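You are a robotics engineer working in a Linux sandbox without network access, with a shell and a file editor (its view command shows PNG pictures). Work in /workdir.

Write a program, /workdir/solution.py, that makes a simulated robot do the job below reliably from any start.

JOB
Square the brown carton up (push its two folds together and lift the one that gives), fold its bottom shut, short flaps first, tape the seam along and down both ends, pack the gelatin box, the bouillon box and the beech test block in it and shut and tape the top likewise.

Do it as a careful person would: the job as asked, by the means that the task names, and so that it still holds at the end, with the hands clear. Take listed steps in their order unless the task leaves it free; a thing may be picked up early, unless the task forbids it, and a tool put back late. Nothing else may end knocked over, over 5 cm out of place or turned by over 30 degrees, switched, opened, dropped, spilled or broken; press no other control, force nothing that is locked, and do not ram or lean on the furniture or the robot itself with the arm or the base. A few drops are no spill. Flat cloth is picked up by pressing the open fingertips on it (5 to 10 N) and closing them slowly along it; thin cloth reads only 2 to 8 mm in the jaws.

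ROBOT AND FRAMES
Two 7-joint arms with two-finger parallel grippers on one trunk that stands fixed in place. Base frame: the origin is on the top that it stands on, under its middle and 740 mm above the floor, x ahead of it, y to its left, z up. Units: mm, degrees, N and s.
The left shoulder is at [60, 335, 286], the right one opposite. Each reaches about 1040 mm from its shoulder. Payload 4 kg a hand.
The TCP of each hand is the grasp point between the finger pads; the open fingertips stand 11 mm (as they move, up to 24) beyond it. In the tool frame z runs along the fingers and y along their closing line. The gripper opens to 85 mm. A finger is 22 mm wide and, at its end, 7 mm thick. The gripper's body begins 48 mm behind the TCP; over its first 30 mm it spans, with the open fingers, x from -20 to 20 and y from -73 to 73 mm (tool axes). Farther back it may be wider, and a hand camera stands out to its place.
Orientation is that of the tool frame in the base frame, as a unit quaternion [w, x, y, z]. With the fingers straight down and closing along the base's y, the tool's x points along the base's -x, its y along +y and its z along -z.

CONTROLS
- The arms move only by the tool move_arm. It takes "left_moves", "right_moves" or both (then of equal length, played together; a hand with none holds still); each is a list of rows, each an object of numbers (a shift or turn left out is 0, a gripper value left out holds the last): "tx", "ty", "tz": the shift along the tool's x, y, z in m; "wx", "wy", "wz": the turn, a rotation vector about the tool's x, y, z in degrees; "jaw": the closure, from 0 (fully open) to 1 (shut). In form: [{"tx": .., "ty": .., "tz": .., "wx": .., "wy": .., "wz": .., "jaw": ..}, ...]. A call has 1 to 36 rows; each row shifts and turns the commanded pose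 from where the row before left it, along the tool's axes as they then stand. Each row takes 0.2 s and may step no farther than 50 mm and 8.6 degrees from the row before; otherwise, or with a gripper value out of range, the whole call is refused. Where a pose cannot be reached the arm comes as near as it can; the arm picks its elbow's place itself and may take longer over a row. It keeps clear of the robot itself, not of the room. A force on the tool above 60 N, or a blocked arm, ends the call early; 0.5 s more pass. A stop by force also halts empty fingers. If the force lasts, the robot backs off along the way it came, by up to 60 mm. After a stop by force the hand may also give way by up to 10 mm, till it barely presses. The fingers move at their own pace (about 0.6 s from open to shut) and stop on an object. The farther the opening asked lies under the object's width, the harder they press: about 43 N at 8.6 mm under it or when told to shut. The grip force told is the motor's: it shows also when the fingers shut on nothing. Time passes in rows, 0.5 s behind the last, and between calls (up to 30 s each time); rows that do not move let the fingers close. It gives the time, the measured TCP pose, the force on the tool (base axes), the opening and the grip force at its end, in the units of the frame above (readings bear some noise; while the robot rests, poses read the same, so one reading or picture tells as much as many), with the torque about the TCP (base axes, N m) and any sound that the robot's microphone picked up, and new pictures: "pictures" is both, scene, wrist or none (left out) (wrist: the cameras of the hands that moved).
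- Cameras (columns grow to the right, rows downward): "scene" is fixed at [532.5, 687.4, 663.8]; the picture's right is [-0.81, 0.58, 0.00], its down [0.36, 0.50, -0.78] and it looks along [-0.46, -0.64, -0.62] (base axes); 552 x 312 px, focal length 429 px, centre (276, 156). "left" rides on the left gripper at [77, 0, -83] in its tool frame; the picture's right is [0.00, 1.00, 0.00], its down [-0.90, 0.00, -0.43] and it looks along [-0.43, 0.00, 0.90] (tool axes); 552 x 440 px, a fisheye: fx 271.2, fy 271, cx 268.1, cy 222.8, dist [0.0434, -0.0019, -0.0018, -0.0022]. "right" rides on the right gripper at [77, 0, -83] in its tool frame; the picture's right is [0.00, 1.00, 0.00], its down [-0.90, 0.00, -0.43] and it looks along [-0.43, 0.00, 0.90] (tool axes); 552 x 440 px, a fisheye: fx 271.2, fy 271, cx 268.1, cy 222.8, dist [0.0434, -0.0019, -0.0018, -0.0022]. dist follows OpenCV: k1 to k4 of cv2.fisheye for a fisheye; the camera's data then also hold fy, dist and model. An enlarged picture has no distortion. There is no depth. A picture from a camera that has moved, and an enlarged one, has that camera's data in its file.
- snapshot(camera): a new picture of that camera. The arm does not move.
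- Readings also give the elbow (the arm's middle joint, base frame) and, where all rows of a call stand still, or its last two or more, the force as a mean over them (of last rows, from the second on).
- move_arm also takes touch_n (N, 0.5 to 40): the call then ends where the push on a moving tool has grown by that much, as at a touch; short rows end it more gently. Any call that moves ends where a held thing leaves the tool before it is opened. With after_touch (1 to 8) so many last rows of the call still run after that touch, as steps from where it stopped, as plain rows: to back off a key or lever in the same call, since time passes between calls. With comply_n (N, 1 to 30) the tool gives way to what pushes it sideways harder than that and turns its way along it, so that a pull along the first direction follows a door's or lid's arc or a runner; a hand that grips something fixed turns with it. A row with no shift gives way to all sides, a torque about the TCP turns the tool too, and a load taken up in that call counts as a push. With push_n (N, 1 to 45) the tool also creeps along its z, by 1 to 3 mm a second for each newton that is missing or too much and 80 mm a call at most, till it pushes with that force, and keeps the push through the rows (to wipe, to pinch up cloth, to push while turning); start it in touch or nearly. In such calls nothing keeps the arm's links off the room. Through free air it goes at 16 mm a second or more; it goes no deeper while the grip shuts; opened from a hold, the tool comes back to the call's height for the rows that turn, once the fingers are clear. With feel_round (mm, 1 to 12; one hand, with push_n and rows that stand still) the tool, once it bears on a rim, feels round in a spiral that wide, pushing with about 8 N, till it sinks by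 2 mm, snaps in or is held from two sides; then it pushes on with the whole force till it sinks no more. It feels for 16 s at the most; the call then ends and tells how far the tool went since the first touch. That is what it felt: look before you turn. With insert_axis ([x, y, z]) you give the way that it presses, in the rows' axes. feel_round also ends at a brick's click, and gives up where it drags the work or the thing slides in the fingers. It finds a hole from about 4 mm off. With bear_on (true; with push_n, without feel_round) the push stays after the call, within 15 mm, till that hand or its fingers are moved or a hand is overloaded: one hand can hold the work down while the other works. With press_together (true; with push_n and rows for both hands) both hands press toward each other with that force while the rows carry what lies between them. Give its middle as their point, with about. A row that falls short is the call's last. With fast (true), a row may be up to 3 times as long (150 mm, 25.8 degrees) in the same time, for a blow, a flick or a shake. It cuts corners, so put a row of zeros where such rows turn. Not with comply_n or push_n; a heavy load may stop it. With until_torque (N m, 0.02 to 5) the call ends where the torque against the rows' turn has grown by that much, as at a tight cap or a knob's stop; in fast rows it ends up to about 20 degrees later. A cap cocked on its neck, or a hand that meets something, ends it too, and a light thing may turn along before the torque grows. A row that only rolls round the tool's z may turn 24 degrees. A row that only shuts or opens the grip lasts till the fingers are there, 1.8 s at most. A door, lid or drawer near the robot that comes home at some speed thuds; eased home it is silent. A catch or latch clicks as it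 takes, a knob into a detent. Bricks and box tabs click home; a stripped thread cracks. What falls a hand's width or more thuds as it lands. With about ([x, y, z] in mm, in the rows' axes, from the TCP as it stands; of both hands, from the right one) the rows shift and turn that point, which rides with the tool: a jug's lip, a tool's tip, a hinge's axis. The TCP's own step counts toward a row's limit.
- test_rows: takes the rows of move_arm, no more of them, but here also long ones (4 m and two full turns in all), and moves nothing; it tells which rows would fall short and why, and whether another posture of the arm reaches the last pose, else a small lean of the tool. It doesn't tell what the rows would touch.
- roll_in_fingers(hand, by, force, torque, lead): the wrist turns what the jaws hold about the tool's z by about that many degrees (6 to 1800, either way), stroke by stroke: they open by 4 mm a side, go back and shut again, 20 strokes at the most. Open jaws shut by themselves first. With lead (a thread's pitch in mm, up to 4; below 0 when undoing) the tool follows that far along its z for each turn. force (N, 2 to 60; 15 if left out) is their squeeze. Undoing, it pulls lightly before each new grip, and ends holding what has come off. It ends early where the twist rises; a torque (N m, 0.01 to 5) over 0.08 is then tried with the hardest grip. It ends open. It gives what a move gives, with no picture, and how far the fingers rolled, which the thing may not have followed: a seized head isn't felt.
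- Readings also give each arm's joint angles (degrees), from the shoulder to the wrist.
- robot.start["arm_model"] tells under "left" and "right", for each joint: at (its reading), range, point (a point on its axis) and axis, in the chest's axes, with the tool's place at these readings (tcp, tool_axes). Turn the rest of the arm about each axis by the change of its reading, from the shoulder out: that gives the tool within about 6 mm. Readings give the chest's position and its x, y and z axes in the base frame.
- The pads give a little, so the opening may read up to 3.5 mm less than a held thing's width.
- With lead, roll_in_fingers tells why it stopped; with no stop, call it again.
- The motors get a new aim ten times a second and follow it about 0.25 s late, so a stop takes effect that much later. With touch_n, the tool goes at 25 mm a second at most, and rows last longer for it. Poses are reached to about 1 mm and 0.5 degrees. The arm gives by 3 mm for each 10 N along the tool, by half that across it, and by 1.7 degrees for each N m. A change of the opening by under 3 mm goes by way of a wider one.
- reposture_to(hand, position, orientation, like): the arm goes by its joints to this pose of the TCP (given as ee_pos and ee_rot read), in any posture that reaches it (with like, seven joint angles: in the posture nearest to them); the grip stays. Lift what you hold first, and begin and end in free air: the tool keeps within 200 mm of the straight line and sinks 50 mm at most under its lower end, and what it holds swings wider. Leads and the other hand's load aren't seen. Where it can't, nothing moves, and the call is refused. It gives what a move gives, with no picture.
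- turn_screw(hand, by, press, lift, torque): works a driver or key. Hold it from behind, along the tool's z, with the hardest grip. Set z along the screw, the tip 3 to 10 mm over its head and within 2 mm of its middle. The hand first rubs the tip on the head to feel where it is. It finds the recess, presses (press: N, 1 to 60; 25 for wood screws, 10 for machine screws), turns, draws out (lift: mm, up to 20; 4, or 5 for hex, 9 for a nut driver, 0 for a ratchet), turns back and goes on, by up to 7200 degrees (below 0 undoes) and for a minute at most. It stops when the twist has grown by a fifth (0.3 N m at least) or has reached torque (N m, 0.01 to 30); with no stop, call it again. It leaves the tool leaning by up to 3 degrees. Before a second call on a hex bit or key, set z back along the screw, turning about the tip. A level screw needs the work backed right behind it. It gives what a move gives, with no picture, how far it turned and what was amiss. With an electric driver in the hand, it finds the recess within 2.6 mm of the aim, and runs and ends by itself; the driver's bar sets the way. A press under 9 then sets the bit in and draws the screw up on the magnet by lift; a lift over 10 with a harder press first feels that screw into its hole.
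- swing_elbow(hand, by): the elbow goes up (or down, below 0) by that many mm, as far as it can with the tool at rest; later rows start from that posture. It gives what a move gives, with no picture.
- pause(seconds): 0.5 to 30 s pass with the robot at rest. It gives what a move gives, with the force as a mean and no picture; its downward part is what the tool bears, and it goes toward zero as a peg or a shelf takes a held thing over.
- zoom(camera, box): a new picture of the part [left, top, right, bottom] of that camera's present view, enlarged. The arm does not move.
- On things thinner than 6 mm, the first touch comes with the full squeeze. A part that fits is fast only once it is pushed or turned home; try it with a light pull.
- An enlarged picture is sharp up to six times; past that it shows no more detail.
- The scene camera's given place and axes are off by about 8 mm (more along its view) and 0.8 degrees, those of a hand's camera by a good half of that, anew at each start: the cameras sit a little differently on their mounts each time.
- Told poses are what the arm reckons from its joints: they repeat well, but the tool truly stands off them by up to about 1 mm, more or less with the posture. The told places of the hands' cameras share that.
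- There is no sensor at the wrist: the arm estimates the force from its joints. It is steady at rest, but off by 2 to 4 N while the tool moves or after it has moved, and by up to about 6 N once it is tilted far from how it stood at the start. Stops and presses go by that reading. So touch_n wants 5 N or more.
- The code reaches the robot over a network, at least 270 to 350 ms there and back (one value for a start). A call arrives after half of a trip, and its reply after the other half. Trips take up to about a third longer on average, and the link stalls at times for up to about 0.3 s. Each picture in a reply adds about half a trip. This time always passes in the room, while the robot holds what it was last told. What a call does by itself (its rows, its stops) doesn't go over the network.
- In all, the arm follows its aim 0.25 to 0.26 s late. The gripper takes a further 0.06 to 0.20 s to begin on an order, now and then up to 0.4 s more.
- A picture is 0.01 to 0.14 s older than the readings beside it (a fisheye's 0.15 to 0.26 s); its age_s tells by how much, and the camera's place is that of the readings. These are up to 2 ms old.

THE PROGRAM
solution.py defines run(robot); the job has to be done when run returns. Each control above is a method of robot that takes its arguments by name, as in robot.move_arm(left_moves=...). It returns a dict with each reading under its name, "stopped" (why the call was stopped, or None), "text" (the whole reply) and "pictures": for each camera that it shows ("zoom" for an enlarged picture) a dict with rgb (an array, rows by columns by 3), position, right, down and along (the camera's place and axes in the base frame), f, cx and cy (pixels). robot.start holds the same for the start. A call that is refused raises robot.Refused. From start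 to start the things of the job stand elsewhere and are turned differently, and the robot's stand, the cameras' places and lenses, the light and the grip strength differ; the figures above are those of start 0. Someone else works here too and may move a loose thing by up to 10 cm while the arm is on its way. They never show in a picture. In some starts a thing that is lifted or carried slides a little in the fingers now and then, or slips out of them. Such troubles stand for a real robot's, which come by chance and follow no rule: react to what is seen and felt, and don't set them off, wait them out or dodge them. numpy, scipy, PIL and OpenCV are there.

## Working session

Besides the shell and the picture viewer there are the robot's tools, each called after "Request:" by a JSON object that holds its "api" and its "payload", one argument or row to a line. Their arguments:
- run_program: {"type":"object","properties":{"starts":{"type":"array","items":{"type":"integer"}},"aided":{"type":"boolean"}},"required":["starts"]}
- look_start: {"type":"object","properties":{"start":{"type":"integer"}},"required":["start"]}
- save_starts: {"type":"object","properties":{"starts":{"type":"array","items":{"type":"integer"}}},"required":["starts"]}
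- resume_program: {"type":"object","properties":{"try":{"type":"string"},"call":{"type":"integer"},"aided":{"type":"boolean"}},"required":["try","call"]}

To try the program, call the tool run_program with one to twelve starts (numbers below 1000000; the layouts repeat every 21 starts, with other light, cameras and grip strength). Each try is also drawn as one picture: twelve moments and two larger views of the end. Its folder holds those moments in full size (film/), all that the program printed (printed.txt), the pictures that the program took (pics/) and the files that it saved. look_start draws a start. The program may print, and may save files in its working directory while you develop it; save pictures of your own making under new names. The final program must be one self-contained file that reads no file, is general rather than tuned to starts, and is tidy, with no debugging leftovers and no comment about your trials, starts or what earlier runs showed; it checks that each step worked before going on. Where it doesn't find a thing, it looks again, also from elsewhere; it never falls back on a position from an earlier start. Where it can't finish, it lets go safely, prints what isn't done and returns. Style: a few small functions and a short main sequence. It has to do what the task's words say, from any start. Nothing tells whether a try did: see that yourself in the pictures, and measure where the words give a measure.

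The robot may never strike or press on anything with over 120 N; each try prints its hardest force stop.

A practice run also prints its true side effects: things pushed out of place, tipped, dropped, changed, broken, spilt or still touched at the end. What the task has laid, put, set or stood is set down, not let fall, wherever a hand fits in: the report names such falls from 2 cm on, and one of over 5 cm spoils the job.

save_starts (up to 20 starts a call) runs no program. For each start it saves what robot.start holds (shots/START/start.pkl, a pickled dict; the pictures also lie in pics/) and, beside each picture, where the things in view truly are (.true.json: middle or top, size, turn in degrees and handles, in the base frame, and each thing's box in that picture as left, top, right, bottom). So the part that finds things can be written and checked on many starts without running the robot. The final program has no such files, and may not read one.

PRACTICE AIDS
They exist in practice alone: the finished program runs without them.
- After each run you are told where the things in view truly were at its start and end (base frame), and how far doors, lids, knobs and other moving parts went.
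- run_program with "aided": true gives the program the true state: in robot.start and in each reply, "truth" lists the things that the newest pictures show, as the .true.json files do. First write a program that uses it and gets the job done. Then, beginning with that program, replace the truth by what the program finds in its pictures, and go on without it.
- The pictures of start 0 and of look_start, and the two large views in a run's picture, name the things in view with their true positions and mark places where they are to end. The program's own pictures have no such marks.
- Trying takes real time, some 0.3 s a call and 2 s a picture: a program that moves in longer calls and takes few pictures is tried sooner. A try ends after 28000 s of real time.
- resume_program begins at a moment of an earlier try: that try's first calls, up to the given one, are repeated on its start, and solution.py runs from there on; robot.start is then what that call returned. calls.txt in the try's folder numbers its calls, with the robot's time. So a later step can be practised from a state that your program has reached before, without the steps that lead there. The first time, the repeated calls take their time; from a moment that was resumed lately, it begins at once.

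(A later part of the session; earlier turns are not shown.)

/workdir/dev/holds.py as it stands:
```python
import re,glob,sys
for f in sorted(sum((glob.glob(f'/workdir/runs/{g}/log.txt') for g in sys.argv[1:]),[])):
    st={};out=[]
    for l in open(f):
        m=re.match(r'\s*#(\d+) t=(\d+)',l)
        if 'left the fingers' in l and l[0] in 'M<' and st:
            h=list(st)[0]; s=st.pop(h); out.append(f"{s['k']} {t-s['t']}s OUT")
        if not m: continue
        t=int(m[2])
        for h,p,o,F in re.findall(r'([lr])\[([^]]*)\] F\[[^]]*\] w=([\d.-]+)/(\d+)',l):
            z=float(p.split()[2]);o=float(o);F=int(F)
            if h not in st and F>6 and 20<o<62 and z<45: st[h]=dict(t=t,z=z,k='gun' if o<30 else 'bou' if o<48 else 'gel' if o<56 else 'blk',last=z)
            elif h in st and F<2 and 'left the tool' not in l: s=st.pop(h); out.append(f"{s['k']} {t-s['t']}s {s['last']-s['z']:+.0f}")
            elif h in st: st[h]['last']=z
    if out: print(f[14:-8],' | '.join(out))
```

```bash
cd /workdir; cat src/a_geometry.py src/c_vision.py; cat src/z_dev.py
```

```text
"""Squares up a flat carton, tapes its bottom, packs three things in it and tapes its top.

Lengths are in mm, angles in degrees, forces in N. A pose is a 4 x 4 matrix in the base frame.
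"""
import itertools
import re
from contextlib import suppress
from copy import copy
from functools import partial

import cv2
import numpy as np
from scipy.optimize import least_squares
from scipy.spatial.transform import Rotation

X, Y, Z = np.eye(3)
inv, norm = np.linalg.inv, np.linalg.norm
HANDS = ("left", "right")
OTHER = {"left": "right", "right": "left"}
SIDE = {"left": 1, "right": -1}


class Failed(Exception):
    """A step did not work."""


class OutOfReach(Failed):
    """No way was found to do it, so it was not begun."""


# ---------------------------------------------------------------- geometry

def sin(angle):
    return np.sin(np.radians(angle))


def cos(angle):
    return np.cos(np.radians(angle))


def unit(v):
    return np.asarray(v, float) / norm(v, axis=-1, keepdims=True)


def heading(angle):
    return X * cos(angle) + Y * sin(angle)


def bearing(v):
    return np.degrees(np.arctan2(v[1], v[0]))


def turn(axis, angle):
    return Rotation.from_rotvec(unit(axis) * angle, degrees=True).as_matrix()


def turn_of(R):
    return Rotation.from_matrix(R).as_rotvec(degrees=True)


def pose(p, R=np.eye(3)):
    T = np.eye(4)
    T[:3, :3], T[:3, 3] = R, p
    return T


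def lying_at(x, y, yaw):
    return pose([x, y, 0], turn(Z, yaw))


def axes(z, x):
    """The rotation with this z axis whose x axis is nearest to x."""
    y = unit(np.cross(z, x))
    return np.column_stack([np.cross(y, unit(z)), y, unit(z)])


def leaning(out, lean):
    """A hand that points down and has its wrist and its camera leant toward out."""
    return axes(-Z * cos(lean) - out * sin(lean), out)


def shifted(T, by):
    return pose(by) @ T


def carried(T, points):
    """Points, or balls (points with a radius), taken from the frame T to the frame that T is in."""
    moved = points[..., :3] @ T[..., :3, :3].swapaxes(-1, -2) + T[..., None, :3, 3]
    rest = np.broadcast_to(points[..., 3:], moved.shape[:-1] + (points.shape[-1] - 3,))
    return np.concatenate([moved, rest], -1)


def apart(A, B):
    """Distance and angle between two poses."""
    return norm(A[:3, 3] - B[:3, 3]), norm(turn_of(A[:3, :3].T @ B[:3, :3]))


def near(A, B, distance, angle):
    return np.less(apart(A, B), (distance, angle)).all()


def between(A, B, share):
    R = Rotation.from_rotvec(turn_of(A[:3, :3].T @ B[:3, :3]) * share, degrees=True).as_matrix()
    return pose(A[:3, 3] + (B[:3, 3] - A[:3, 3]) * share, A[:3, :3] @ R)


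def subdivided(paths, step, angle):
    """Equally long paths, cut alike into pieces no longer than step and angle."""
    out = [[path[0]] for path in paths]
    for i in range(1, len(paths[0])):
        longest = np.max([apart(path[i - 1], path[i]) for path in paths], 0) / (step, angle)
        n = max(1, int(np.ceil(longest.max() - 1e-6)))
        for path, fine in zip(paths, out):
            fine += [between(path[i - 1], path[i], (k + 1) / n) for k in range(n)]
    return out


def spanning(T, low, high):
    """The box between two corners in the frame T."""
    return T @ pose(np.add(low, high) / 2), np.abs(np.subtract(high, low)) / 2


def within(points, box, margin=0):
    """Which points lie over or under a level box."""
    T, half = box
    return (np.abs(carried(inv(T), points))[..., :2] < half[:2] + margin).all(-1)


def ball_gap(A, B):
    """The least gap between two sets of balls."""
    a, b = A[..., :3], B[..., :3]
    squares = (a * a).sum(-1)[..., None] + (b * b).sum(-1)[..., None, :] - 2 * a @ b.swapaxes(-1, -2)
    return ((np.sqrt(np.abs(squares)) - B[..., None, :, 3]).min(-1) - A[..., 3]).min(-1)


def box_gap(balls, T, half):
    """The least gap between a set of balls and a box."""
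    d = np.abs((balls[..., :3] - T[:3, 3]) @ T[:3, :3]) - half
    return (norm(np.maximum(d, 0), axis=-1) + np.minimum(d.max(-1), 0) - balls[..., 3]).min(-1)


# ---------------------------------------------------------------- pictures

FOCAL, WIDE, HIGH = 240, 760, 520                # the distortion-free picture
RAYS = unit(np.dstack([*np.meshgrid(np.arange(WIDE) - WIDE / 2, np.arange(HIGH) - HIGH / 2),
                       np.full((HIGH, WIDE), FOCAL)])).astype(np.float32)
PIXELS = np.arange(HIGH * WIDE).reshape(HIGH, WIDE)
CAMERA = pose([77, 0, -83], axes([-0.4305, 0, 0.9026], Y))
TINTS = {"bench": (-0.10, 0.07), "brown": (0.22, -0.35), "green": (-0.22, -0.20),   # log red/green, log blue/green
         "purple": (0.16, 0.26), "red": (0.90, -0.17), "amber": (0.50, -0.80)}
FLOOR_TINT = (0.11, -0.19)


def view(eye, target, up):
    """The tool pose that has the hand's camera at eye and shows the target above the fingers."""
    along = np.subtract(target, eye)
    return pose(eye, axes(along, np.cross(along, up)) @ turn(X, -10)) @ inv(CAMERA)


class Picture:
    """A hand camera's picture, freed of the fisheye's distortion and of its colour cast."""

    def __init__(self, shot, robot_balls):
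        self.told = self.pose = pose(shot["position"], axes(shot["along"], shot["right"]))
        angle = np.arccos(RAYS[..., 2])
        scale = np.polyval([*shot["dist"][::-1], 1], angle ** 2) / np.sinc(angle / np.pi)
        source = RAYS[..., :2] * scale[..., None] * (shot["f"], shot["fy"]) + (shot["cx"], shot["cy"])
        rgb = cv2.remap(cv2.GaussianBlur(shot["rgb"].astype(np.float32), (0, 0), 0.6),
                        source.astype(np.float32), None, cv2.INTER_LINEAR)
        self.grey = rgb.mean(2).astype(np.uint8)
        self.tint = np.log((rgb[..., ::2] + 4) / (rgb[..., 1:2] + 4))
        self.clear = (rgb.max(2) > 25) & (angle < 1.0)
        for *centre, radius in carried(inv(self.pose), robot_balls).astype(np.float32):
            if norm(centre) > radius:
                self.clear &= RAYS @ np.array(centre) < np.sqrt(norm(centre) ** 2 - radius ** 2)

    def correct(self, mount, cast):
        self.pose, self.tint = self.told @ mount, self.tint - np.float32(cast)
        return self

    def unlike(self, tints):
        return np.min([norm(self.tint - np.float32(tint), axis=2) for tint in tints], 0)

    def votes(self, colours):
        """1 where a pixel has one of the colours, -1 where it has another, 0 where the robot hides it."""
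        own = self.unlike(TINTS[name] for name in colours)
        other = self.unlike(TINTS[name] for name in TINTS if name not in colours)
        return np.clip(3 * (other - own) / (other + own), -1, 1) * self.clear

    def floor(self, bench):
        """Which pixels show the floor past the bench's edge. It is nearly as brown as card and wood."""
        eye, rays = self.pose[:3, 3], RAYS @ self.pose[:3, :3].T
        past = ~within(eye - rays * eye[2] / np.minimum(rays[..., 2:], -0.01), bench)
        pale = self.unlike([FLOOR_TINT]) < self.unlike(TINTS.values())
        return cv2.morphologyEx(np.uint8(past & pale & self.clear), cv2.MORPH_OPEN, np.ones((4, 4))) > 0

    def pixels(self, points):
        local = (points - self.pose[:3, 3]) @ self.pose[:3, :3]
        return local[..., :2] * FOCAL / np.maximum(local[..., 2:], 10) + (WIDE / 2, HIGH / 2)

    def sample(self, image, points):
        return cv2.remap(image.astype(np.float32), self.pixels(points).astype(np.float32), None, cv2.INTER_LINEAR)

    def cover(self, image, solids):
        """The pixels of the image that these convex solids would cover."""
        pixels = self.pixels(solids)
        low = np.clip(pixels.min((0, 1)), 0, (WIDE - 1, HIGH - 1)).astype(int)
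        high = np.clip(pixels.max((0, 1)) + 2, 1, (WIDE, HIGH)).astype(int)
        mask = np.zeros((high - low)[::-1], np.uint8)
        for outline in ((pixels - low) * 16).astype(np.int32):
            cv2.fillConvexPoly(mask, cv2.convexHull(outline), 1, shift=4)
        return image[low[1]:high[1], low[0]:high[0]][mask.view(bool)]


def mount_error(pictures):
    """How a camera sits off its told place: rays to the same detail from two places have to meet."""
    sift, matcher, pairs = cv2.SIFT_create(contrastThreshold=0.015), cv2.BFMatcher(), []
    details = [(p, *sift.detectAndCompute(p.grey, p.clear.astype(np.uint8))) for p in pictures]
    for (one, spots, codes), (two, other_spots, other_codes) in itertools.combinations(details, 2):
        pairs += [((one.told, two.told), (spots[a.queryIdx].pt, other_spots[a.trainIdx].pt))
                  for a, b in matcher.knnMatch(codes, other_codes, 2) if a.distance < 0.75 * b.distance]
    places, pixels = map(np.array, zip(*pairs))
    rays = unit(np.insert(pixels - 0.25 - (WIDE / 2, HIGH / 2), 2, FOCAL, axis=2))

    def mount(x):
        return pose(3 * x[:3], Rotation.from_rotvec(0.3 * x[3:], degrees=True).as_matrix())

    def misses(x):
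        T = places @ mount(x)
        way = unit(T[:, 1, :3, 3] - T[:, 0, :3, 3])
        a, b = np.cross(way, (T[..., :3, :3] @ rays[..., None])[..., 0].swapaxes(0, 1))
        return FOCAL * (np.cross(a, b) * way).sum(1) / np.hypot(norm(a, axis=1), norm(b, axis=1))

    x = np.zeros(6)
    for limit in (3, 1, 0.5):
        x = least_squares(lambda x: np.r_[limit * np.arctan(misses(x) / limit), 0.4 * x], x).x
    return mount(x)


def climb(score, x, steps, halvings):
    """Pattern search for the highest score. Returns its place."""
    x, best = np.array(x, float), score(np.array(x, float))
    single = np.diag(steps)[np.nonzero(steps)]
    pairs = [a + sign * b for a, b in itertools.combinations(single[:4], 2) for sign in (1, -1)]
    moves = np.vstack([single, *pairs])
    for scale in 0.5 ** np.arange(halvings + 1):
        before = None
        while best != before:
            before = best
            for move in np.vstack([moves, -moves]) * scale:
                while (value := score(x + move)) > best:
                    best, x = value, x + move
    return x


# ---- development wrapper (never part of the final file)
import pickle, time, glob, traceback, sys
np.set_printoptions(precision=1, suppress=True, linewidth=190)
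exec(open('/workdir/dev/config.py').read())
class Spy:
    def __init__(s, robot):
        s.r, s.start, s.n, s.truth, s.fresh, s.Refused = robot, robot.start, 0, {}, set(), robot.Refused
        s.dry = robot.__class__.__name__ == 'Dry'
        s.log = open('/tmp/log.txt' if s.dry else 'log.txt', 'w', buffering=1)
    def say(s, *a): print(*a, file=s.log)
    def move_arm(s, **kw):
        s.n += 1; r = s.r.move_arm(**kw)
        extra = [re.sub(r"out of reach, approached as far as the arm can|; the commanded pose is now the measured one", "", l)[:160] for l in r['text'].split('\n') if l and not l.startswith(('left_', 'right_', 'chest', 'clock', 'pictures')) and 'joints allow' not in l]
        s.say(f"  #{s.n} t={r['clock']:.0f}", *[f"{h[0]}{np.array(r[h+'_ee_pos'])} F{np.round(r[h+'_ft_force']).astype(int)} w={r[h+'_grip_width']}/{r[h+'_finger_force']:.0f}" for h in HANDS if h + '_moves' in kw], *extra)
        if not s.dry and WATCH and any(f.name in WATCH for f in traceback.extract_stack()):
            cam = s.r.start['pictures'].get('scene') or s.__dict__.setdefault('cam', None) or s.r.snapshot(camera='scene')['pictures']['scene']; s.cam = cam
            d = s.focus() - cam['position']; u, v = (cam['f'] * (d @ cam[k]) / (d @ cam['along']) + cam[c] for k, c in (('right', 'cx'), ('down', 'cy')))
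            u, v = np.clip(u, 50, 500), np.clip(v, 36, 275); s.r.zoom(camera='scene', box=[int(u - 48), int(v - 34), int(u + 48), int(v + 34)])
            for h in WATCH_HANDS: s.r.snapshot(camera=h)
        return r
    def reposture_to(s, **kw):
        try: r = s.r.reposture_to(**kw)
        except s.Refused as e: s.say('  REFUSED', kw['hand'], np.round(kw['position']), np.round(kw['like']), e); raise
        s.n += 1; h = kw['hand']; q = np.array(r[h + '_joint angles'])
        s.say(f"  #{s.n} t={r['clock']:.0f} hop {h[0]}{np.round(r[h+'_ee_pos']).astype(int)} q={q.round().astype(int)} off={np.abs(q-kw['like']).max():.0f}", r['stopped'] or '', *[np.round(kw['like'])] * bool(np.abs(q-kw['like']).max() > 10))
        sc = s.__dict__.get('scene')
        if sc and h in sc.arms.held and not r['stopped']:
            kind = ('gun' if sc.carton.taped_as == 'upright' else '') if sc.arms.held[h][0] is sc.gun else 'item' * (sc.step > 12)
            if kind in DROP and np.random.rand() < DROP[kind]:
                del DROP[kind]; s.say('SIMULATED DROP', kind, 'tilt', np.degrees(np.arccos((sc.arms.chain[h].forward(q[None])[0][0] @ inv(sc.arms.held[h][1]))[2, 2] * .99999)).round())
                r = s.move_arm(**{h + '_moves': [dict(jaw=1 - (r[h + '_grip_width'] + 16) / 85)] * 4})
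        return r
    def snapshot(s, camera):
        s.n += 1; r = s.r.snapshot(camera=camera)
        for t in r.get('truth') or []: s.truth[t['name'].replace('brown carton', 'c').strip()] = dict(t, n=s.n)
        return r
def true_state(spy, thing, since):
    t = {k: v for k, v in spy.truth.items() if v['n'] >= since}
    if isinstance(thing, Item) and thing.name in t:
        v = t[thing.name]; yaw = v["yaw"] + 90 * (thing.form[0] < thing.form[1])
        if thing.pose is not None: yaw += 180 * (heading(yaw) @ thing.pose[:3, 0] < 0)
        return lying_at(*v['centre'][:2], yaw), thing.form
    if isinstance(thing, Gun) and 'red tape gun' in t:
        v = t['red tape gun']; thing.fell and spy.say('TRUE GUN', v); return lying_at(*v['centre'][:2], v['yaw']) @ pose([-89.2, -18.4, 0]), thing.form
    if isinstance(thing, Carton) and 'c' in t:
        A = spy.truth; v = t['c']; c = np.array(v['centre'], float)
        walls = sorted([(A[k]['n'], 180 - A[k]['now'] if 'back' in k else A[k]['now']) for k in A if k.endswith('wall')])
        a = walls[-1][1] if walls else thing.form[0]
        if thing.stance == 'lying': return lying_at(*c[:2], v['yaw']) @ pose(75 * cos(a) * X), np.array([a, 0, 0])
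        end = 'top' if thing.stance == 'upright' else 'bottom'; sg = 1 if end == 'top' else -1
        flaps = [np.mean([A[k]['now'] for k in (f'c {w} {end} flap' for w in ws) if k in t] or [thing.form[i + 1]]) for i, ws in enumerate((('left', 'right'), ('front', 'back')))]
        T = lying_at(*c[:2], v['yaw']); sg = np.sign((inv(T) @ thing.pose)[1, 3])
        T = T @ pose([75 * cos(a), sg * (75 * sin(a) + 2), 0])
        return T @ lying_at(0, 0, 180 * (T[:3, 0] @ thing.pose[:3, 0] < 0)), np.array([a if sg > 0 else 180 - a, *flaps])
class DevScene(Scene):
    def picture(s, h, masked=True):
        if s.robot.dry: return None
        shot = s.robot.snapshot(camera=h)['pictures'][h]; balls = np.vstack([TRUNK, *map(s.arms.balls, HANDS)])[:999 * masked]
        p = Picture(shot, balls).correct(*s.calibration[h]); p.n = s.robot.n
        pickle.dump((h, {k: v for k, v in shot.items()}, balls), open(f'shot{p.n:03d}.pkl', 'wb'))
        return p
    def core_in_hand(s, h):
        return inv(s.arms.held[h][1]) @ s.gun.core if s.robot.dry else Scene.core_in_hand(s, h)
    def grip_on_gun(s, h):
        before = s.arms.held[s.gun_hand][1]
        if s.robot.dry: return before
        g = Scene.grip_on_gun(s, h); D = before @ inv(g); t = s.robot.truth.get('red tape gun', {})
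        s.robot.say('GRIP roller moved', (D @ Gun.ROLLER - Gun.ROLLER)[:3, 3], 'tip', turn_of(D[:3, :3])[1].round(1),
                    'true centre', carried(g @ inv(s.arms.at(s.gun_hand)), np.array([t['centre']], float))[0] if t.get('n') == s.robot.n else '')
        return g
    def is_packed(s, item, p):
        ok = Scene.is_packed(s, item, p); s.robot.say("PACKED", item.name, p.n, ok); return ok
    def recognise(s, thing, pictures):
        if s.robot.dry: return True
        before = thing.pose, thing.form.copy(); t0 = time.process_time()
        ok = Scene.recognise(s, thing, pictures); seen = thing.pose, thing.form
        if before[0] is not None: thing.pose, thing.form = before
        true = true_state(s.robot, thing, min(p.n for p in pictures)); thing.pose, thing.form = seen
        msg = f"see {thing.name} {[p.n for p in pictures]} ok={ok} q={np.round(s.quality,2).tolist()} {time.process_time()-t0:.1f}s"
        if ok: msg += f" at {thing.pose[:2,3]} {bearing(thing.pose[:3,0]):.1f} {thing.form}"
        if true and ok: D = inv(true[0]) @ thing.pose; msg += f" ERR {D[:2,3]} {bearing(D[:3,0]):.1f} true form {true[1]}"
        s.robot.say(msg)
        s.cases.append(dict(name=thing.name, stance=getattr(thing, 'stance', None), before=before, true=true, shots=[p.n for p in pictures], step=s.step))
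        if USE_TRUTH and true: thing.pose, thing.form = true; return True
        if USE_TRUTH and before[0] is not None: thing.pose, thing.form = before; return True
        return ok
_print = print
def print(*a, **k):
    if a and str(a[0]).startswith('Trying again'): SPY[0].say('MISHAP', a[0][14:], *[f.name for f in traceback.extract_tb(sys.exc_info()[2])][1:])
    _print(*a, **k)
SPY = [None]
def zoom_at(robot, camera, point, half):
    r = robot.snapshot(camera=camera); cam = r['pictures'][camera]; d = point - cam['position']
    x, y, z = (d @ cam[k] for k in ('right', 'down', 'along')); rho = np.hypot(x, y)
    k = cam['f'] / z if camera == 'scene' else cam['f'] * np.arctan2(rho, z) * (1 + 0.04 * np.arctan2(rho, z) ** 2) / rho
    u, v = np.clip(k * x + cam['cx'], half, 551 - half), np.clip(k * y + cam['cy'], half, cam['rgb'].shape[0] - 1 - half)
    robot.zoom(camera=camera, box=[int(u - half), int(v - half * 0.8), int(u + half), int(v + half * 0.8)])
    return {t['name']: t for t in r.get('truth') or []}
def state_of(scene):
    a = scene.arms
    return dict(n=scene.robot.n, reply={k: v for k, v in a.reply.items() if k not in ('pictures', 'truth')}, aim=a.aim, furniture=a.furniture, truth=scene.robot.truth,
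                things=[(t.pose, t.form, getattr(t, 'stance', None), t in a.things) for t in [scene.carton, scene.gun, *scene.items]],
                start={k: v for k, v in scene.robot.start.items() if k not in ('pictures', 'truth')},
                scene={k: getattr(scene, k) for k in ('calibration', 'bench', 'open_bench', 'site', 'gun_hand')})
def restore(spy, st):
    spy.start, spy.n, spy.truth = st['start'], st['n'], st['truth']; scene = DevScene(spy); a = scene.arms
    a.reply, a.aim, a.furniture = st['reply'], dict(st['aim']), st['furniture']; scene.__dict__.update(st['scene'])
    for t, (T, form, stance, there) in zip(list(a.things), st['things']):
        t.pose, t.form = T, form if len(form) else t.form
        if stance: t.stance = stance
        if not there: a.things.remove(t)
    scene.gun.home, a.bench = scene.gun.pose, scene.bench
    scene.flat_place = lying_at(215, 0, 90) if scene.gun_hand == 'left' else lying_at(230, 0, -90)
    return scene
def run(robot, resume=None, stop=None):
    resume, stop = resume or RESUME, stop or STOP
    spy = SPY[0] = Spy(robot); k0 = 0; t0 = time.time()
    if resume:
        k0 = resume[1]; scene = restore(spy, pickle.load(open(glob.glob(f'/workdir/runs/{resume[0]}')[0] + f'/state{k0:02d}.pkl', 'rb')))
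    else: scene = DevScene(spy)
    spy.scene = scene; scene.cases = []; spy.focus = lambda: next(((scene.arms.at(h) @ inv(g) @ (Gun.ROLLER if t is scene.gun else np.eye(4)))[:3, 3] for h, (t, g) in scene.arms.held.items()), scene.carton.box()[0][:3, 3])
    if EXP:
        scene.arms.reply = robot.start; scene.arms.aim = {h: scene.arms.at(h) for h in HANDS}; scene.step = k0
        g = dict(globals(), scene=scene, spy=spy, robot=robot, arms=scene.arms, carton=scene.carton)
        try: exec(open(f'/workdir/dev/{EXP}.py').read(), g)
        except Exception: spy.say(traceback.format_exc(limit=-4)); print('EXP FAILED')
        return
    for k, (name, step) in enumerate([*steps(scene), ('end', None)]):
        if k < k0: continue
        if not spy.dry: pickle.dump(state_of(scene), open(f'state{k:02d}.pkl', 'wb'))
        if k >= stop or not step: break
        scene.step = k; spy.say(f"STEP {k} {name}: call {spy.n} clock {scene.arms.reply['clock']:.0f} real {time.time()-t0:.0f}")
        try: attempt(scene, step, 1 if spy.dry else RETRY or 1)
        except Exception as e:
            spy.say(traceback.format_exc(limit=-4)); print('FAILED', k, name, repr(e)[:200]); break
        finally:
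            if not spy.dry: pickle.dump(scene.cases, open('cases.pkl', 'wb'))
    print('reached', k, 'call', spy.n, 'clock', round(scene.arms.reply['clock']), 'real', round(time.time() - t0))
_is_taped = is_taped
def is_taped(carton, p, end):
    ok = _is_taped(carton, p, end); SPY[0].say('TAPED', end, p.n, ok); pickle.dump((carton.pose, carton.stance, end), open(f'taped{p.n}.pkl', 'wb')); return ok or not STRICT
```

```bash
cd /workdir; cat dev/lg.sh; cat dev/marg.py | head -60; cat dev/lib.py | head -40; grep -n "MISHAP" runs/059_start*/log.txt | cut -c1-190
```

```text
#!/bin/bash
# lg.sh RUN [from-step] [hops] : compact log
sed -n "/STEP ${2:-}/,\$p" /workdir/runs/$1/log.txt | if [ -z "$3" ]; then grep -v ' hop .*off=[0-9] $'; else cat; fi | grep -E '^( +#|  REF|[A-Za-z<])' | grep -v '^Traceback' | sed -E 's/stopped in row ([0-9]+) \((.)[a-z]* hand\): the force on the tool changed.*/TOUCH \2\1/; s/true form/true/; s/ +/ /g; s/\[ /[/g; s/ \]/]/g; s/ok=True //; s/ [0-9.]+s at/ at/; s/hardest press.*//; s/it found no way there; nothing moved//; s/; the c[a-z ]*$//; s/ true \[\]//; s/stops so far.*//' | cut -c1-160
"""marg.py RUN FROM TO [python]: dry run; tells small joint play / room of each worked path, and how held things travel"""
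import sys;sys.path.insert(0,'/workdir/dev')
import dry2
from dry2 import *
OUT=[];TR={}
def who():
    f=sys._getframe(2)
    while f.f_code.co_name in('reach','approach','best_postures','picture_from','<listcomp>','bp'): f=f.f_back
    g=f
    while g and 'scene' not in g.f_locals: g=g.f_back
    return f"{g.f_locals['scene'].step}{f.f_code.co_name[:4]}"
def culprit(s,h,r):
    B=s.chain[h].balls(r,s.body(h));c=[]
    for i in range(1,B.shape[1]):
        b=B[:,i:i+1];c+=[(box_gap(b,*x).min(),f'F{k}@{i}') for k,x in enumerate(s.furniture)]
        if i>2: c+=[(ball_gap(b,TRUNK).min(),f'T@{i}')]
        if i<12: c+=[(box_gap(b,*t.box()).min(),f'{t.name[:3]}@{i}') for t in s.standing()]+[((b[...,2]-b[...,3]).min(),'top')]
    return min(c+[(ball_gap(B[:,11:],B[:,:4]).min(),'self'),(ball_gap(B[:,12:24],B[:,4:9]).min(),'self2')])[1]
_bp=Arms.best_postures
def bp(s,paths):
    q=_bp(s,paths)
    for h,path in paths.items():
        ch=s.chain[h];r=ch.follow(subdivided([path],40,10)[0],q[h][None])
        if not len(r): OUT.append(f'{who()}.{h[0]}:lost'); continue
        P=np.minimum(r[0]-ch.low,ch.high-r[0]).min(0);room=s.clearance(h,r[0],True,True).min()
        if P.min()<1 or room<6: OUT.append(f'{who()}.{h[0]}:'+''.join(f'j{j+1}' for j in range(7) if P[j]<1)+f'r{room:.0f}'+culprit(s,h,r[0])*int(room<6))
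    return q
Arms.best_postures=bp
_hop=Arms.hop
def hop(s,h,T,q):
    if h in s.held:
        t=TR.setdefault('t',[0,0,0]);t[0]=max(t[0],T[2,3]);t[1]+=1.1+np.abs(q-s.joints(h)).max()/21
    return _hop(s,h,T,q)
Arms.hop=hop
_put=dry2.put_down
def put(scene,h,goal,*a):
    t,g=scene.arms.held[h];_put(scene,h,goal,*a);z,sec,_=TR.pop('t')
    if t is scene.gun or z>270 or sec>12: OUT.append(f"[{scene.step}{t.name[:3]} {h[0]}{np.degrees(np.arccos(-g[2,2])):.0f} z{z:.0f} {sec:.0f}s]")
dry2.put_down=put
_restore=dry2.restore
def restore(spy,st):
    sc=_restore(spy,st)
    if st['n']<45: sc.site,sc.flat_place=sites(sc)
    exec(' '.join(sys.argv[4:]),globals(),dict(sc=sc));return sc
def sites(sc):
    c=copy(sc);c.map_bench=c.find_all=lambda p:0;c.take_stock([]);return c.site,c.flat_place
dry2.restore=restore
d=sys.argv[1];k=int(sys.argv[2]);st=pickle.load(open(f'/workdir/runs/{d}/state{k:02d}.pkl','rb'));print(d[-7:],*sys.argv[4:],end=' ')
run(Dry(st['start'],st['reply']),(d,k),int(sys.argv[3]))
print('  ',*OUT,*[f'near{k[0]}{k[1]}-{k[2]}:{v}' for k,v in dry2.NEAR.items() if v<8])
import sys,glob,pickle,json
for f in sorted(glob.glob('/workdir/src/[a-y]*.py')): exec(compile(open(f).read(),f,'exec'))
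np.set_printoptions(precision=1,suppress=True,linewidth=170)
def state(run,k): return pickle.load(open(f'/workdir/runs/{run}/state{k:02d}.pkl','rb'))
def shot(run,n):
    h,s,b=pickle.load(open(f'/workdir/runs/{run}/shot{n:03d}.pkl','rb')); p=Picture(s,b).correct(*state(run,int(sorted(glob.glob(f'/workdir/runs/{run}/state*'))[-1][-6:-4]))['scene']['calibration'][h]); p.rgb=flat(s); return p
def flat(s):
    angle=np.arccos(RAYS[...,2]); scale=np.polyval([*s['dist'][::-1],1],angle**2)/np.sinc(angle/np.pi)
    return cv2.remap(s['rgb'],(RAYS[...,:2]*scale[...,None]*(s['f'],s['fy'])+(s['cx'],s['cy'])).astype(np.float32),None,cv2.INTER_CUBIC)
def pic(path):
    s=json.load(open(path[:-4]+'.json')); s['rgb']=cv2.imread(path)[...,::-1].copy(); return s
def load(run,k):
    import types
    st=state(run,k); sc=Scene(types.SimpleNamespace(start=st['start'])); a=sc.arms
    a.reply,a.aim,a.furniture=st['reply'],dict(st['aim']),st['furniture']; sc.__dict__.update(st['scene'])
    for t,(T,form,stance,there) in zip(list(a.things),st['things']):
        t.pose,t.form=T,form if len(form) else t.form
        if stance: t.stance=stance
    a.bench=sc.bench; sc.gun.home=sc.gun.pose
    return sc
def best(arms,h,path,n=150):
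    ch=arms.chain[h]; path=subdivided([path],40,10)[0]; runs=ch.follow(path,np.random.RandomState(0).uniform(ch.low,ch.high,(n,7))*0.85)
    if not len(runs): return 0,-99,-99,None
    play=np.minimum(runs-ch.low,ch.high-runs).min((1,2)); room=arms.clearance(h,runs.reshape(-1,7),True,True).reshape(len(runs),-1).min(1)
    i=np.argmax(np.minimum(play,room/2)); return len(runs),round(play[i]),round(room[i]),runs[i]
def overlay(p,thing,T=None,form=None,colour=(0,255,0),im=None):
    im=p.rgb.copy() if im is None else im
    for s in carried(thing.pose if T is None else T,thing.solids(thing.form if form is None else form)):
        cv2.polylines(im,[cv2.convexHull((p.pixels(s)*16).astype(np.int32))],True,colour,1,cv2.LINE_AA,4)
    return im
runs/059_start31/log.txt:81:MISHAP the fingers missed the beech test block. set_aside shift_item pick_up
runs/059_start31/log.txt:402:MISHAP the beech test block left the fingers. pack approach reach travel <genexpr> glide hop reposture check_hold
runs/059_start31/log.txt:477:MISHAP a move ended early (stopped (right hand): the arm was blocked (forearm on something outside); the commanded pose is now the measured one). fold_flaps bend
runs/059_start31/log.txt:579:MISHAP the tape gun left the fingers. tape_seam put_gun_back put_down reach travel <genexpr> glide hop reposture check_hold
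runs/059_start31/log.txt:600:MISHAP no arm can reach the tape gun. tape_seam put_gun_back first
runs/059_start31/log.txt:619:MISHAP no arm can reach the tape gun. tape_seam put_gun_back first
runs/059_start38/log.txt:91:MISHAP a hand met something on its way. set_aside shift_item pick_up feel
runs/059_start38/log.txt:404:MISHAP the bouillon box left the fingers. pack approach reach travel <genexpr> glide hop reposture check_hold
runs/059_start38/log.txt:561:MISHAP the tape gun left the fingers. tape_seam put_gun_back put_down reach travel <genexpr> glide hop reposture check_hold
runs/059_start38/log.txt:591:MISHAP the tape gun is nowhere to be seen. recover find_all find
runs/059_start38/log.txt:620:MISHAP the tape gun is nowhere to be seen. recover find_all find
runs/059_start42/log.txt:336:MISHAP the gelatin box left the fingers. pack approach reach travel <genexpr> glide hop reposture check_hold
runs/059_start42/log.txt:546:MISHAP the tape gun left the fingers. tape_seam put_gun_back put_down reach travel <genexpr> glide hop reposture check_hold
runs/059_start42/log.txt:583:MISHAP the tape gun is nowhere to be seen. recover find_all find
runs/059_start42/log.txt:612:MISHAP the tape gun is nowhere to be seen. recover find_all find
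runs/059_start43/log.txt:373:MISHAP the beech test block left the fingers. pack approach reach travel <genexpr> glide hop reposture check_hold
runs/059_start43/log.txt:401:MISHAP no arm can reach the beech test block. pack shift_item draw_out first
runs/059_start43/log.txt:425:MISHAP no arm can reach the beech test block. pack shift_item draw_out first
runs/059_start44/log.txt:249:MISHAP the roller does not bear on the carton. tape_seam draw_tape finish press
runs/059_start44/log.txt:267:MISHAP the tape gun left the fingers. recover let_go put_down reach travel <genexpr> glide hop reposture check_hold
runs/059_start44/log.txt:293:MISHAP no arm can reach the tape gun. tape_seam draw_tape fetch_gun put_gun_back first
runs/059_start45/log.txt:74:MISHAP a hand met something on its way. set_aside shift_item pick_up feel
runs/059_start45/log.txt:484:MISHAP the roller does not bear on the carton. tape_seam draw_tape finish press
runs/059_start45/log.txt:563:MISHAP the roller does not bear on the carton. tape_seam draw_tape finish press
runs/059_start45/log.txt:643:MISHAP the tape gun left the fingers. tape_seam put_gun_back put_down reach travel <genexpr> glide hop reposture check_hold
runs/059_start46/log.txt:50:MISHAP the fingers missed the bouillon box. set_aside shift_item pick_up
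runs/059_start46/log.txt:314:MISHAP the tape gun left the fingers. tape_seam put_gun_back put_down move check_hold
runs/059_start46/log.txt:561:MISHAP the tape gun left the fingers. tape_seam put_gun_back put_down reach travel <genexpr> glide hop reposture check_hold
runs/059_start46/log.txt:583:MISHAP no arm can reach the tape gun. tape_seam put_gun_back first
runs/059_start46/log.txt:602:MISHAP no arm can reach the tape gun. tape_seam put_gun_back first
runs/059_start47/log.txt:75:MISHAP the beech test block left the fingers. set_aside shift_item put_down reach travel <genexpr> glide hop reposture check_hold
runs/059_start47/log.txt:414:MISHAP the bouillon box left the fingers. pack pick_up shift move check_hold
runs/059_start47/log.txt:571:MISHAP the tape gun left the fingers. tape_seam put_gun_back put_down reach travel <genexpr> glide hop reposture check_hold
runs/059_start47/log.txt:594:MISHAP the tape gun is not where it was. tape_seam put_gun_back pick_up_gun pick_up approach
runs/059_start47/log.txt:616:MISHAP the tape gun is not where it was. tape_seam put_gun_back pick_up_gun pick_up approach
runs/059_start48/log.txt:252:MISHAP the roller does not bear on the carton. tape_seam draw_tape finish press
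runs/059_start48/log.txt:411:MISHAP the gelatin box left the fingers. pack approach reach travel <genexpr> glide hop reposture check_hold
runs/059_start48/log.txt:574:MISHAP the tape gun left the fingers. tape_seam put_gun_back put_down reach travel <genexpr> glide hop reposture check_hold
runs/059_start48/log.txt:606:MISHAP the fingers missed the tape gun. tape_seam put_gun_back pick_up_gun pick_up
runs/059_start48/log.txt:633:MISHAP the fingers missed the tape gun. tape_seam put_gun_back pick_up_gun pick_up
runs/059_start49/log.txt:351:MISHAP the fingers missed the gelatin box. pack pick_up
runs/059_start49/log.txt:389:MISHAP a move ended early (out of reach). pack shift_item draw_out shift move
runs/059_start49/log.txt:426:MISHAP a move ended early (out of reach). pack shift_item draw_out feel move
runs/059_start50/log.txt:482:MISHAP the tape gun left the fingers. tape_seam put_gun_back put_down reach travel <genexpr> glide hop reposture check_hold
runs/059_start50/log.txt:512:MISHAP the tape gun is nowhere to be seen. recover find_all find
runs/059_start50/log.txt:541:MISHAP the tape gun is nowhere to be seen. recover find_all find
runs/059_start56/log.txt:223:MISHAP the roller does not bear on the carton. tape_seam draw_tape finish press
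runs/059_start56/log.txt:409:MISHAP the bouillon box left the fingers. pack approach reach travel <genexpr> glide hop reposture check_hold
runs/059_start56/log.txt:470:MISHAP no arm can reach a free place for the bouillon box. recover set_aside shift_item first
runs/059_start56/log.txt:528:MISHAP no arm can reach a free place for the bouillon box. pack shift_item first
runs/059_start56/log.txt:588:MISHAP the beech test block came down on something. pack shift_item put_down
runs/059_start56/log.txt:632:MISHAP the beech test block came down on something. pack shift_item put_down
runs/059_start56/log.txt:675:MISHAP the beech test block came down on something. pack shift_item put_down
```

```bash
cd /workdir; for s in 44:249 48:252 45:484 45:563 56:223; do r=${s%:*}; n=${s#*:}; echo "== $r"; sed -n "$((n-16)),$((n))p" runs/059_start$r/log.txt | sed -E 's/ +/ /g' | cut -c1-130; done; echo == good 50;  grep -n "snap" runs/059_start50/log.txt | cut -c1-20; 
```

```text
== 44
 #238 t=724 l[228. 11.2 205.7] F[-1 2 -1] w=36.1/0 stopped in row 3 (left hand): the held thing left the tool
 #239 t=726 l[227.4 9.9 239.6] F[-2 0 -2] w=36.1/0
 #240 t=728 l[170.9 60.9 216.8] F[-1 0 1] w=17.1/0
 #241 t=730 l[170.7 60.8 203.9] F[-1 2 12] w=17.1/0
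GRIP roller moved [ 1. 2.4 -1.2] tip 0.5 true centre [88.1 18.4 27.8]
 #243 t=734 r[233.1 -17. 439.9] F[0 0 3] w=23.5/31 heard: rip
 #244 t=740 r[ 235.1 -126.1 411.1] F[1 3 4] w=23.5/31 heard: rip, rip
 #245 t=745 r[ 235.1 -222.3 359.3] F[0 2 5] w=23.5/31 heard: rip, rip
 #246 t=746 r[ 235.9 -222.5 358.5] F[0 0 8] w=23.5/31
 #247 t=750 r[ 235.9 -237.6 345.7] F[ 1 1 -3] w=23.2/31
 #248 t=751 r[ 236.9 -226.6 351.8] F[ 0 -6 -3] w=23.5/32 heard: rip
 #249 t=753 r[ 236.5 -217.8 352.3] F[ 0 -8 -2] w=24.1/32
 #250 t=754 r[ 236.5 -212.1 352.6] F[ 0 -8 -3] w=24.9/31 heard: rip
 #251 t=755 r[ 235.9 -208.5 353. ] F[ 1 -9 -2] w=26.0/31
 #252 t=757 r[ 235.9 -204.7 352.3] F[ 0 -8 -2] w=26.9/31
 #253 t=761 r[ 235.5 -184.9 502.7] F[ 0 1 -4] w=23.2/32 heard: snap
MISHAP the roller does not bear on the carton. tape_seam draw_tape finish press
== 48
 #242 t=736 l[165.7 -87.8 390.4] F[-1 0 3] w=22.1/21 heard: rip
 #243 t=739 l[210.3 -86.5 390.1] F[-1 -1 4] w=22.1/21 heard: rip
 #244 t=742 l[260.9 -85.3 390.2] F[-2 0 3] w=22.1/21 heard: rip, rip
 #245 t=744 r[300.6 -95.3 207.7] F[-1 1 2] w=36.3/0 stopped in row 3 (right hand): the held thing left the tool
 #246 t=746 r[302.6 -95.9 238.5] F[0 2 0] w=36.3/0
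 #247 t=748 r[ 255. -151.9 216. ] F[0 1 2] w=17.2/0
 #248 t=750 r[ 255. -150.9 203.9] F[-2 0 14] w=17.2/0
GRIP roller moved [-0.1 2. 1.2] tip -0.5 true centre [86. 17.5 28.8]
 #250 t=753 l[312.5 -83.2 387.8] F[-2 0 5] w=22.1/21 heard: rip, rip
 #251 t=758 l[409. -80.2 368.6] F[-1 1 3] w=22.1/20 heard: rip, rip
 #252 t=763 l[495.5 -78.6 328.9] F[2 0 1] w=22.1/20 heard: rip
 #253 t=764 l[495.4 -79. 319.3] F[ 2 1 -2] w=22.1/21 heard: rip
 #254 t=766 l[495.2 -78.6 308. ] F[ 2 0 -2] w=22.1/21
 #255 t=767 l[495.3 -78.8 297.3] F[ 2 0 -2] w=22.1/21
 #256 t=768 l[495.2 -79. 287. ] F[ 2 0 -2] w=22.1/21
 #257 t=772 l[495. -78.2 438.4] F[-1 0 -5] w=22.1/21 heard: snap
MISHAP the roller does not bear on the carton. tape_seam draw_tape finish press
== 45
 #475 t=1459 l[155.5 -94.5 307.2] F[-5 0 -1] w=21.8/34
 #476 t=1462 l[199.7 -94.7 306.9] F[-6 1 3] w=21.8/34 heard: rip, rip
 #477 t=1465 l[250.2 -92.7 307.1] F[-7 -1 0] w=21.8/34 heard: rip, rip
 #478 t=1466 r[293. -90.8 131.6] F[-2 -1 -1] w=35.9/0 stopped in row 3 (right hand): the held thing left the tool
 #479 t=1468 r[294. -91.4 166. ] F[ 0 0 -3] w=35.9/0
 #480 t=1470 r[ 247.1 -151.9 143.4] F[-2 -2 -1] w=17.0/0
 #481 t=1472 r[ 246.4 -152.3 129.8] F[-3 -2 8] w=17.0/1
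GRIP roller moved [-0.5 1.2 -0.5] tip 0.3 true centre [75.1 18.8 27.7]
 #483 t=1476 l[301.7 -91.2 305.2] F[-7 1 1] w=21.8/34 heard: rip
 #484 t=1481 l[397.6 -88. 287.3] F[-4 0 2] w=21.8/34 heard: rip, rip
 #485 t=1486 l[483.8 -86.4 249.8] F[-7 0 -6] w=21.8/34 heard: rip
 #486 t=1487 l[483.8 -86.9 244.1] F[-4 0 -8] w=21.8/33
 #487 t=1488 l[483.2 -87.1 238.6] F[-3 1 -6] w=21.8/34
 #488 t=1489 l[484. -87.2 233.5] F[-3 -1 -8] w=21.8/34
 #489 t=1491 l[483.7 -87.5 227.6] F[-3 -1 -7] w=21.8/33
 #490 t=1495 l[484.7 -86.5 378.2] F[-6 -1 -8] w=21.8/34 heard: snap
MISHAP the roller does not bear on the carton. tape_seam draw_tape finish press
== 45
 #560 t=1691 l[154.2 -91.9 312. ] F[-5 0 -8] w=21.8/33
 #561 t=1692 l[154.3 -92.2 310.9] F[-5 0 -1] w=21.8/34
 #562 t=1695 l[197.7 -91.2 310.4] F[-7 0 4] w=21.8/34 heard: rip
 #563 t=1698 l[248. -90.9 310.3] F[-7 1 2] w=21.8/33 heard: rip, rip
 #564 t=1700 r[291.5 -92.5 165.7] F[-1 0 -2] w=35.9/0
 #565 t=1703 r[ 245.6 -151. 143.2] F[-2 -1 -1] w=17.0/0
 #566 t=1704 r[ 246.2 -150.7 129.8] F[-1 -2 10] w=17.0/0
GRIP roller moved [-0.8 0.4 -0.7] tip 0.5 true centre [79.5 18.9 27.5]
 #568 t=1708 l[297.9 -91.1 308.4] F[-7 0 6] w=21.8/34 heard: rip, rip
 #569 t=1713 l[393.8 -90. 289.8] F[-7 0 2] w=21.8/34 heard: rip, rip
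 #570 t=1718 l[483.2 -87.4 250.7] F[-2 -3 -5] w=21.8/34 heard: rip, rip
 #571 t=1719 l[483.8 -88. 242.2] F[-2 -2 -6] w=21.8/34 heard: rip
 #572 t=1721 l[483.3 -87.5 231.4] F[-2 -3 -6] w=21.8/33
 #573 t=1722 l[483.5 -87.7 220.7] F[-3 -2 -7] w=21.8/33
 #574 t=1724 l[483.5 -87.9 210. ] F[-2 -1 -7] w=21.8/34
 #575 t=1727 l[481.9 -89.3 360.5] F[-6 -1 -9] w=21.8/33 heard: snap
MISHAP the roller does not bear on the carton. tape_seam draw_tape finish press
== 56
 #212 t=624 r[233.5 52.6 411.4] F[-1 2 5] w=22.1/35 heard: rip
 #213 t=625 l[226.6 12.4 208. ] F[-3 -1 0] w=36.0/0 stopped in row 4 (left hand): the held thing left the tool
 #214 t=627 l[226.2 12.1 239.6] F[-3 0 -2] w=36.0/0
 #215 t=629 l[171.9 58.7 217.7] F[-4 -2 0] w=17.2/0
 #216 t=631 l[172. 58.9 203.8] F[-3 0 8] w=17.2/0
GRIP roller moved [-0.9 0.1 0.4] tip 0.1 true centre [86.5 17. 27.4]
 #218 t=635 r[234.7 1.9 408.3] F[-1 1 3] w=22.1/34 heard: rip, rip
 #219 t=640 r[239.2 -99.5 385.8] F[-2 1 4] w=22.1/35 heard: rip, rip
 #220 t=644 r[ 242.1 -189.7 343.2] F[-1 2 5] w=22.1/34 heard: rip, rip
 #221 t=648 r[ 242. -207.1 328.8] F[ 0 1 -3] w=22.1/34
 #222 t=649 r[ 241.8 -197.2 333.1] F[-2 -5 -2] w=22.1/35 heard: rip
 #223 t=650 r[ 241.2 -189.9 333.1] F[-1 -9 -3] w=22.1/35
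 #224 t=652 r[ 242. -185.4 332.9] F[ 0 -7 -4] w=22.4/35
 #225 t=652 r[ 242.1 -181.1 333.5] F[ 0 -7 -2] w=22.4/34
 #226 t=654 r[ 241.9 -177.6 333.3] F[ 0 -8 -3] w=22.8/34
 #227 t=658 r[ 239.6 -157.1 483.8] F[-1 0 -4] w=22.4/35 heard: snap
MISHAP the roller does not bear on the carton. tape_seam draw_tape finish press
== good 50
253:  #259 t=769 l[4
474:  #478 t=1384 l[
```

```bash
cd /workdir; python3 dev/holds.py 'runs/05[3-9]*' | tail -30 | cut -c1-220; ls runs/059_start46 | grep -v -E '^(shot|state|taped)'; cat dev/carry.py | head -30
```

```text
calls.txt
cases.pkl
film
film.png
log.txt
pics
printed.txt
solution.py
"""carry.py RUN FROM TO : where held things travel in a dry run"""
import sys;sys.path.insert(0,'/workdir/dev')
import dry2
from dry2 import *
V=len(sys.argv)>4 and sys.argv[4]=='v'
SC=[];RISK={}
def inside(sc,p):
    T,half=sc.bench;return (half[:2]-np.abs(carried(inv(T),p)[...,:2])).min(-1)
_hop=Arms.hop
def hop(s,h,T,q):
    if h in s.held:
        t,g=s.held[h];G=s.chain[h].forward(np.linspace(s.joints(h),q,9))[0]@inv(g);c=(G@np.r_[t.bounds()[0],1])[:,:3]
        dt=1.1+np.abs(q-s.joints(h)).max()/21;m=inside(SC[0],c);tilt=np.degrees(np.arccos(np.clip(G[:,2,2],-1,1)))
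        r=RISK.setdefault((SC[0].step,t.name[:3]),[0,0,0,0]);r[0]+=dt;r[1]+=dt*np.mean(m<20+0.15*c[:,2]);r[2]+=dt*np.mean(tilt>45);r[3]=max(r[3],c[:,2].max())
        if V: print(f'  {dt:.1f}s',c[-1].round(),'in',m.min().round(),'tilt',tilt[-1].round(),'yaw',round(bearing(G[-1,:3,0])),np.round(q))
    return _hop(s,h,T,q)
Arms.hop=hop
_restore=dry2.restore
def restore(spy,st):
    sc=_restore(spy,st);SC.append(sc)
    if st['n']<45: c=copy(sc);c.map_bench=c.find_all=lambda p:0;c.take_stock([]);sc.site,sc.flat_place=c.site,c.flat_place
    exec(' '.join(sys.argv[5:]),globals(),dict(sc=sc));return sc
dry2.restore=restore
d=sys.argv[1];k=int(sys.argv[2]);st=pickle.load(open(f'/workdir/runs/{d}/state{k:02d}.pkl','rb'));print(d[-7:],end=' ' if not V else '\n')
run(Dry(st['start'],st['reply']),(d,k),int(sys.argv[3]))
print(*[f'[{k[0]}{k[1]} {v[0]:.0f}s edge{v[1]:.0f} tilt{v[2]:.0f} z{v[3]:.0f}]' for k,v in RISK.items() if k[1]=='tap' or v[1]>1.5 or v[3]>290])
```

```bash
cd /workdir; for r in 31 44 45 46 47 48 38 42 50; do echo "== $r"; grep -B1 -E "SIMULATED DROP gun" runs/059_start$r/log.txt | cut -c1-100; grep -A1 -E "TRUE GUN" runs/059_start$r/log.txt | grep -v '^--' | sed -E "s/'name'[^,]*,//; s/'box'.*//" | cut -c1-200 | head -4; done
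```

```text
== 31
  #589 t=1787 hop l[ 10 186 145] q=[ 32 -50 -81 142 -24  50 -69] off=2 
SIMULATED DROP gun tilt 15.0
TRUE GUN { 'centre': [44.0, 144.0, 29.0], 'size': [307.0, 125.0, 58.0], 'yaw': -10.0, 'tilt': 0, 'foot_top_z': [0.0, 58.0], 'handles': [[-51.0, 143.0, 29.0]], 'n': 604}
see tape gun [598, 600, 602, 604, 607, 609, 611, 613] ok=True q=[0.59, -0.08] 1.3s at [ 53.9 279.1] -68.0 [-1.] ERR [ 75.5 153.2] -58.0 true form [1.]
TRUE GUN { 'centre': [44.0, 144.0, 29.0], 'size': [307.0, 125.0, 58.0], 'yaw': -10.0, 'tilt': 0, 'foot_top_z': [0.0, 58.0], 'handles': [[-51.0, 143.0, 29.0]], 'n': 626}
see tape gun [620, 622, 624, 626, 629, 631, 633, 635] ok=True q=[0.59, -0.08] 1.2s at [ 54.9 279.1] -68.2 [-1.] ERR [ 76.5 153.4] -58.2 true form [-1.]
== 44
TRUE GUN { 'centre': [339.0, -336.0, 29.0], 'size': [307.0, 125.0, 58.0], 'yaw': 88.0, 'tilt': 0, 'foot_top_z': [0.0, 58.0], 'handles': [[352.0, -430.0, 29.0]], 'n': 295}
see tape gun [280, 282, 284, 286, 289, 291, 293, 295] ok=True q=[0.61, -0.07] 1.1s at [ 212.6 -351.9] 34.5 [-1.] ERR [ 68.9 144.1] -53.5 true form [1.]
TRUE GUN { 'centre': [339.0, -336.0, 29.0], 'size': [307.0, 125.0, 58.0], 'yaw': 88.0, 'tilt': 0, 'foot_top_z': [0.0, 58.0], 'handles': [[352.0, -430.0, 29.0]], 'n': 317}
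see tape gun [302, 304, 306, 308, 311, 313, 315, 317] ok=True q=[0.61, -0.07] 1.1s at [ 210.6 -351.9] 34.5 [-1.] ERR [ 68.8 146.1] -53.5 true form [-1.]
== 45
  #659 t=1969 hop l[365 -80 354] q=[  17   28  -30   73  -18   79 -118] off=1 
SIMULATED DROP gun tilt 75.0
TRUE GUN { 'centre': [422.0, -159.0, 49.0], 'size': [307.0, 125.0, 58.0], 'yaw': 65.0, 'tilt': 90, 'foot_top_z': [-64.0, 163.0], 'handles': [[383.0, -243.0, 32.0]], 'n': 682}
see tape gun [667, 669, 671, 673, 676, 678, 680, 682] ok=False q=[0.47, 0.1] 4.0s
TRUE GUN { 'centre': [422.0, -159.0, 49.0], 'size': [307.0, 125.0, 58.0], 'yaw': 65.0, 'tilt': 90, 'foot_top_z': [-64.0, 163.0], 'handles': [[383.0, -243.0, 32.0]], 'n': 691}
see tape gun [685, 687, 689, 691] ok=False q=[0.37, -0.03] 2.0s
== 46
  #564 t=1693 hop l[-39 239 147] q=[ 58 -72 -71 139 -32  68 -62] off=1 
SIMULATED DROP gun tilt 11.0
TRUE GUN { 'centre': [-281.0, 478.0, 29.0], 'size': [307.0, 125.0, 58.0], 'yaw': -149.0, 'tilt': 0, 'foot_top_z': [0.0, 58.0], 'handles': [[-211.0, 542.0, 29.0]], 'n': 347}
see tape gun [347] ok=True q=[0.84, -0.04] 0.2s at [-218.4  539.7] -148.4 [1.] ERR [ 3.8 -2.2] 0.6 true form [1.]
TRUE GUN { 'centre': [-285.0, 427.0, 29.0], 'size': [307.0, 125.0, 58.0], 'yaw': -125.0, 'tilt': 0, 'foot_top_z': [0.0, 58.0], 'handles': [[-246.0, 513.0, 29.0]], 'n': 514}
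see tape gun [514] ok=True q=[0.84, -0.04] 0.2s at [-253.1  507. ] -124.8 [1.] ERR [ 5.4 -1.3] 0.3 true form [1.]
== 47
  #578 t=1694 hop l[125  90 221] q=[ 13 -28 -72 136   4  40 -70] off=0 
SIMULATED DROP gun tilt 18.0
TRUE GUN { 'centre': [132.0, 79.0, 29.0], 'size': [307.0, 125.0, 58.0], 'yaw': -3.0, 'tilt': 0, 'foot_top_z': [0.0, 58.0], 'handles': [[37.0, 67.0, 29.0]], 'n': 597}
see tape gun [586, 588, 590, 592, 595, 597, 599, 601] ok=True q=[0.85, 0.09] 1.2s at [163.1  65.5] -84.9 [-1.] ERR [121.    6.6] -81.9 true form [1.]
TRUE GUN { 'centre': [132.0, 79.0, 29.0], 'size': [307.0, 125.0, 58.0], 'yaw': -3.0, 'tilt': 0, 'foot_top_z': [0.0, 58.0], 'handles': [[37.0, 67.0, 29.0]], 'n': 604}
see tape gun [604] ok=True q=[0.7, 0.39] 0.2s at [164.1  73.5] -106.9 [1.] ERR [121.5  14.6] -103.9 true form [-1.]
== 48
  #576 t=1707 hop l[214 122 193] q=[   4   64  -88  101 -148  -98  -29] off=4 
SIMULATED DROP gun tilt 26.0
TRUE GUN { 'centre': [234.0, 157.0, 46.0], 'size': [307.0, 125.0, 58.0], 'yaw': 111.0, 'tilt': 90, 'foot_top_z': [-34.0, 125.0], 'handles': [[267.0, 73.0, 18.0]], 'n': 605}
see tape gun [587, 589, 591, 593, 599, 601, 603, 605] ok=True q=[0.56, 0.09] 1.2s at [268.2  77. ] 109.8 [1.] ERR [ 2.3 15.2] -1.2 true form [1.]
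TRUE GUN { 'centre': [234.0, 157.0, 46.0], 'size': [307.0, 125.0, 58.0], 'yaw': 111.0, 'tilt': 90, 'foot_top_z': [-34.0, 125.0], 'handles': [[267.0, 73.0, 18.0]], 'n': 608}
see tape gun [608] ok=True q=[0.6, -0.01] 0.2s at [262.2  83. ] 118.8 [-1.] ERR [10.1 18.6] 7.8 true form [1.]
== 38
  #551 t=1655 hop l[354 -58 349] q=[  13   26  -34   78  -17   77 -121] off=1 
SIMULATED DROP gun tilt 73.0
== 42
  #547 t=1555 hop l[298 334 202] q=[ -52   62  -97  110 -144  -96  -20] off=3 
SIMULATED DROP gun tilt 33.0
== 50
  #483 t=1399 hop l[374 -65 359] q=[  17   23  -25   78  -22   74 -124] off=2 
SIMULATED DROP gun tilt 75.0
```

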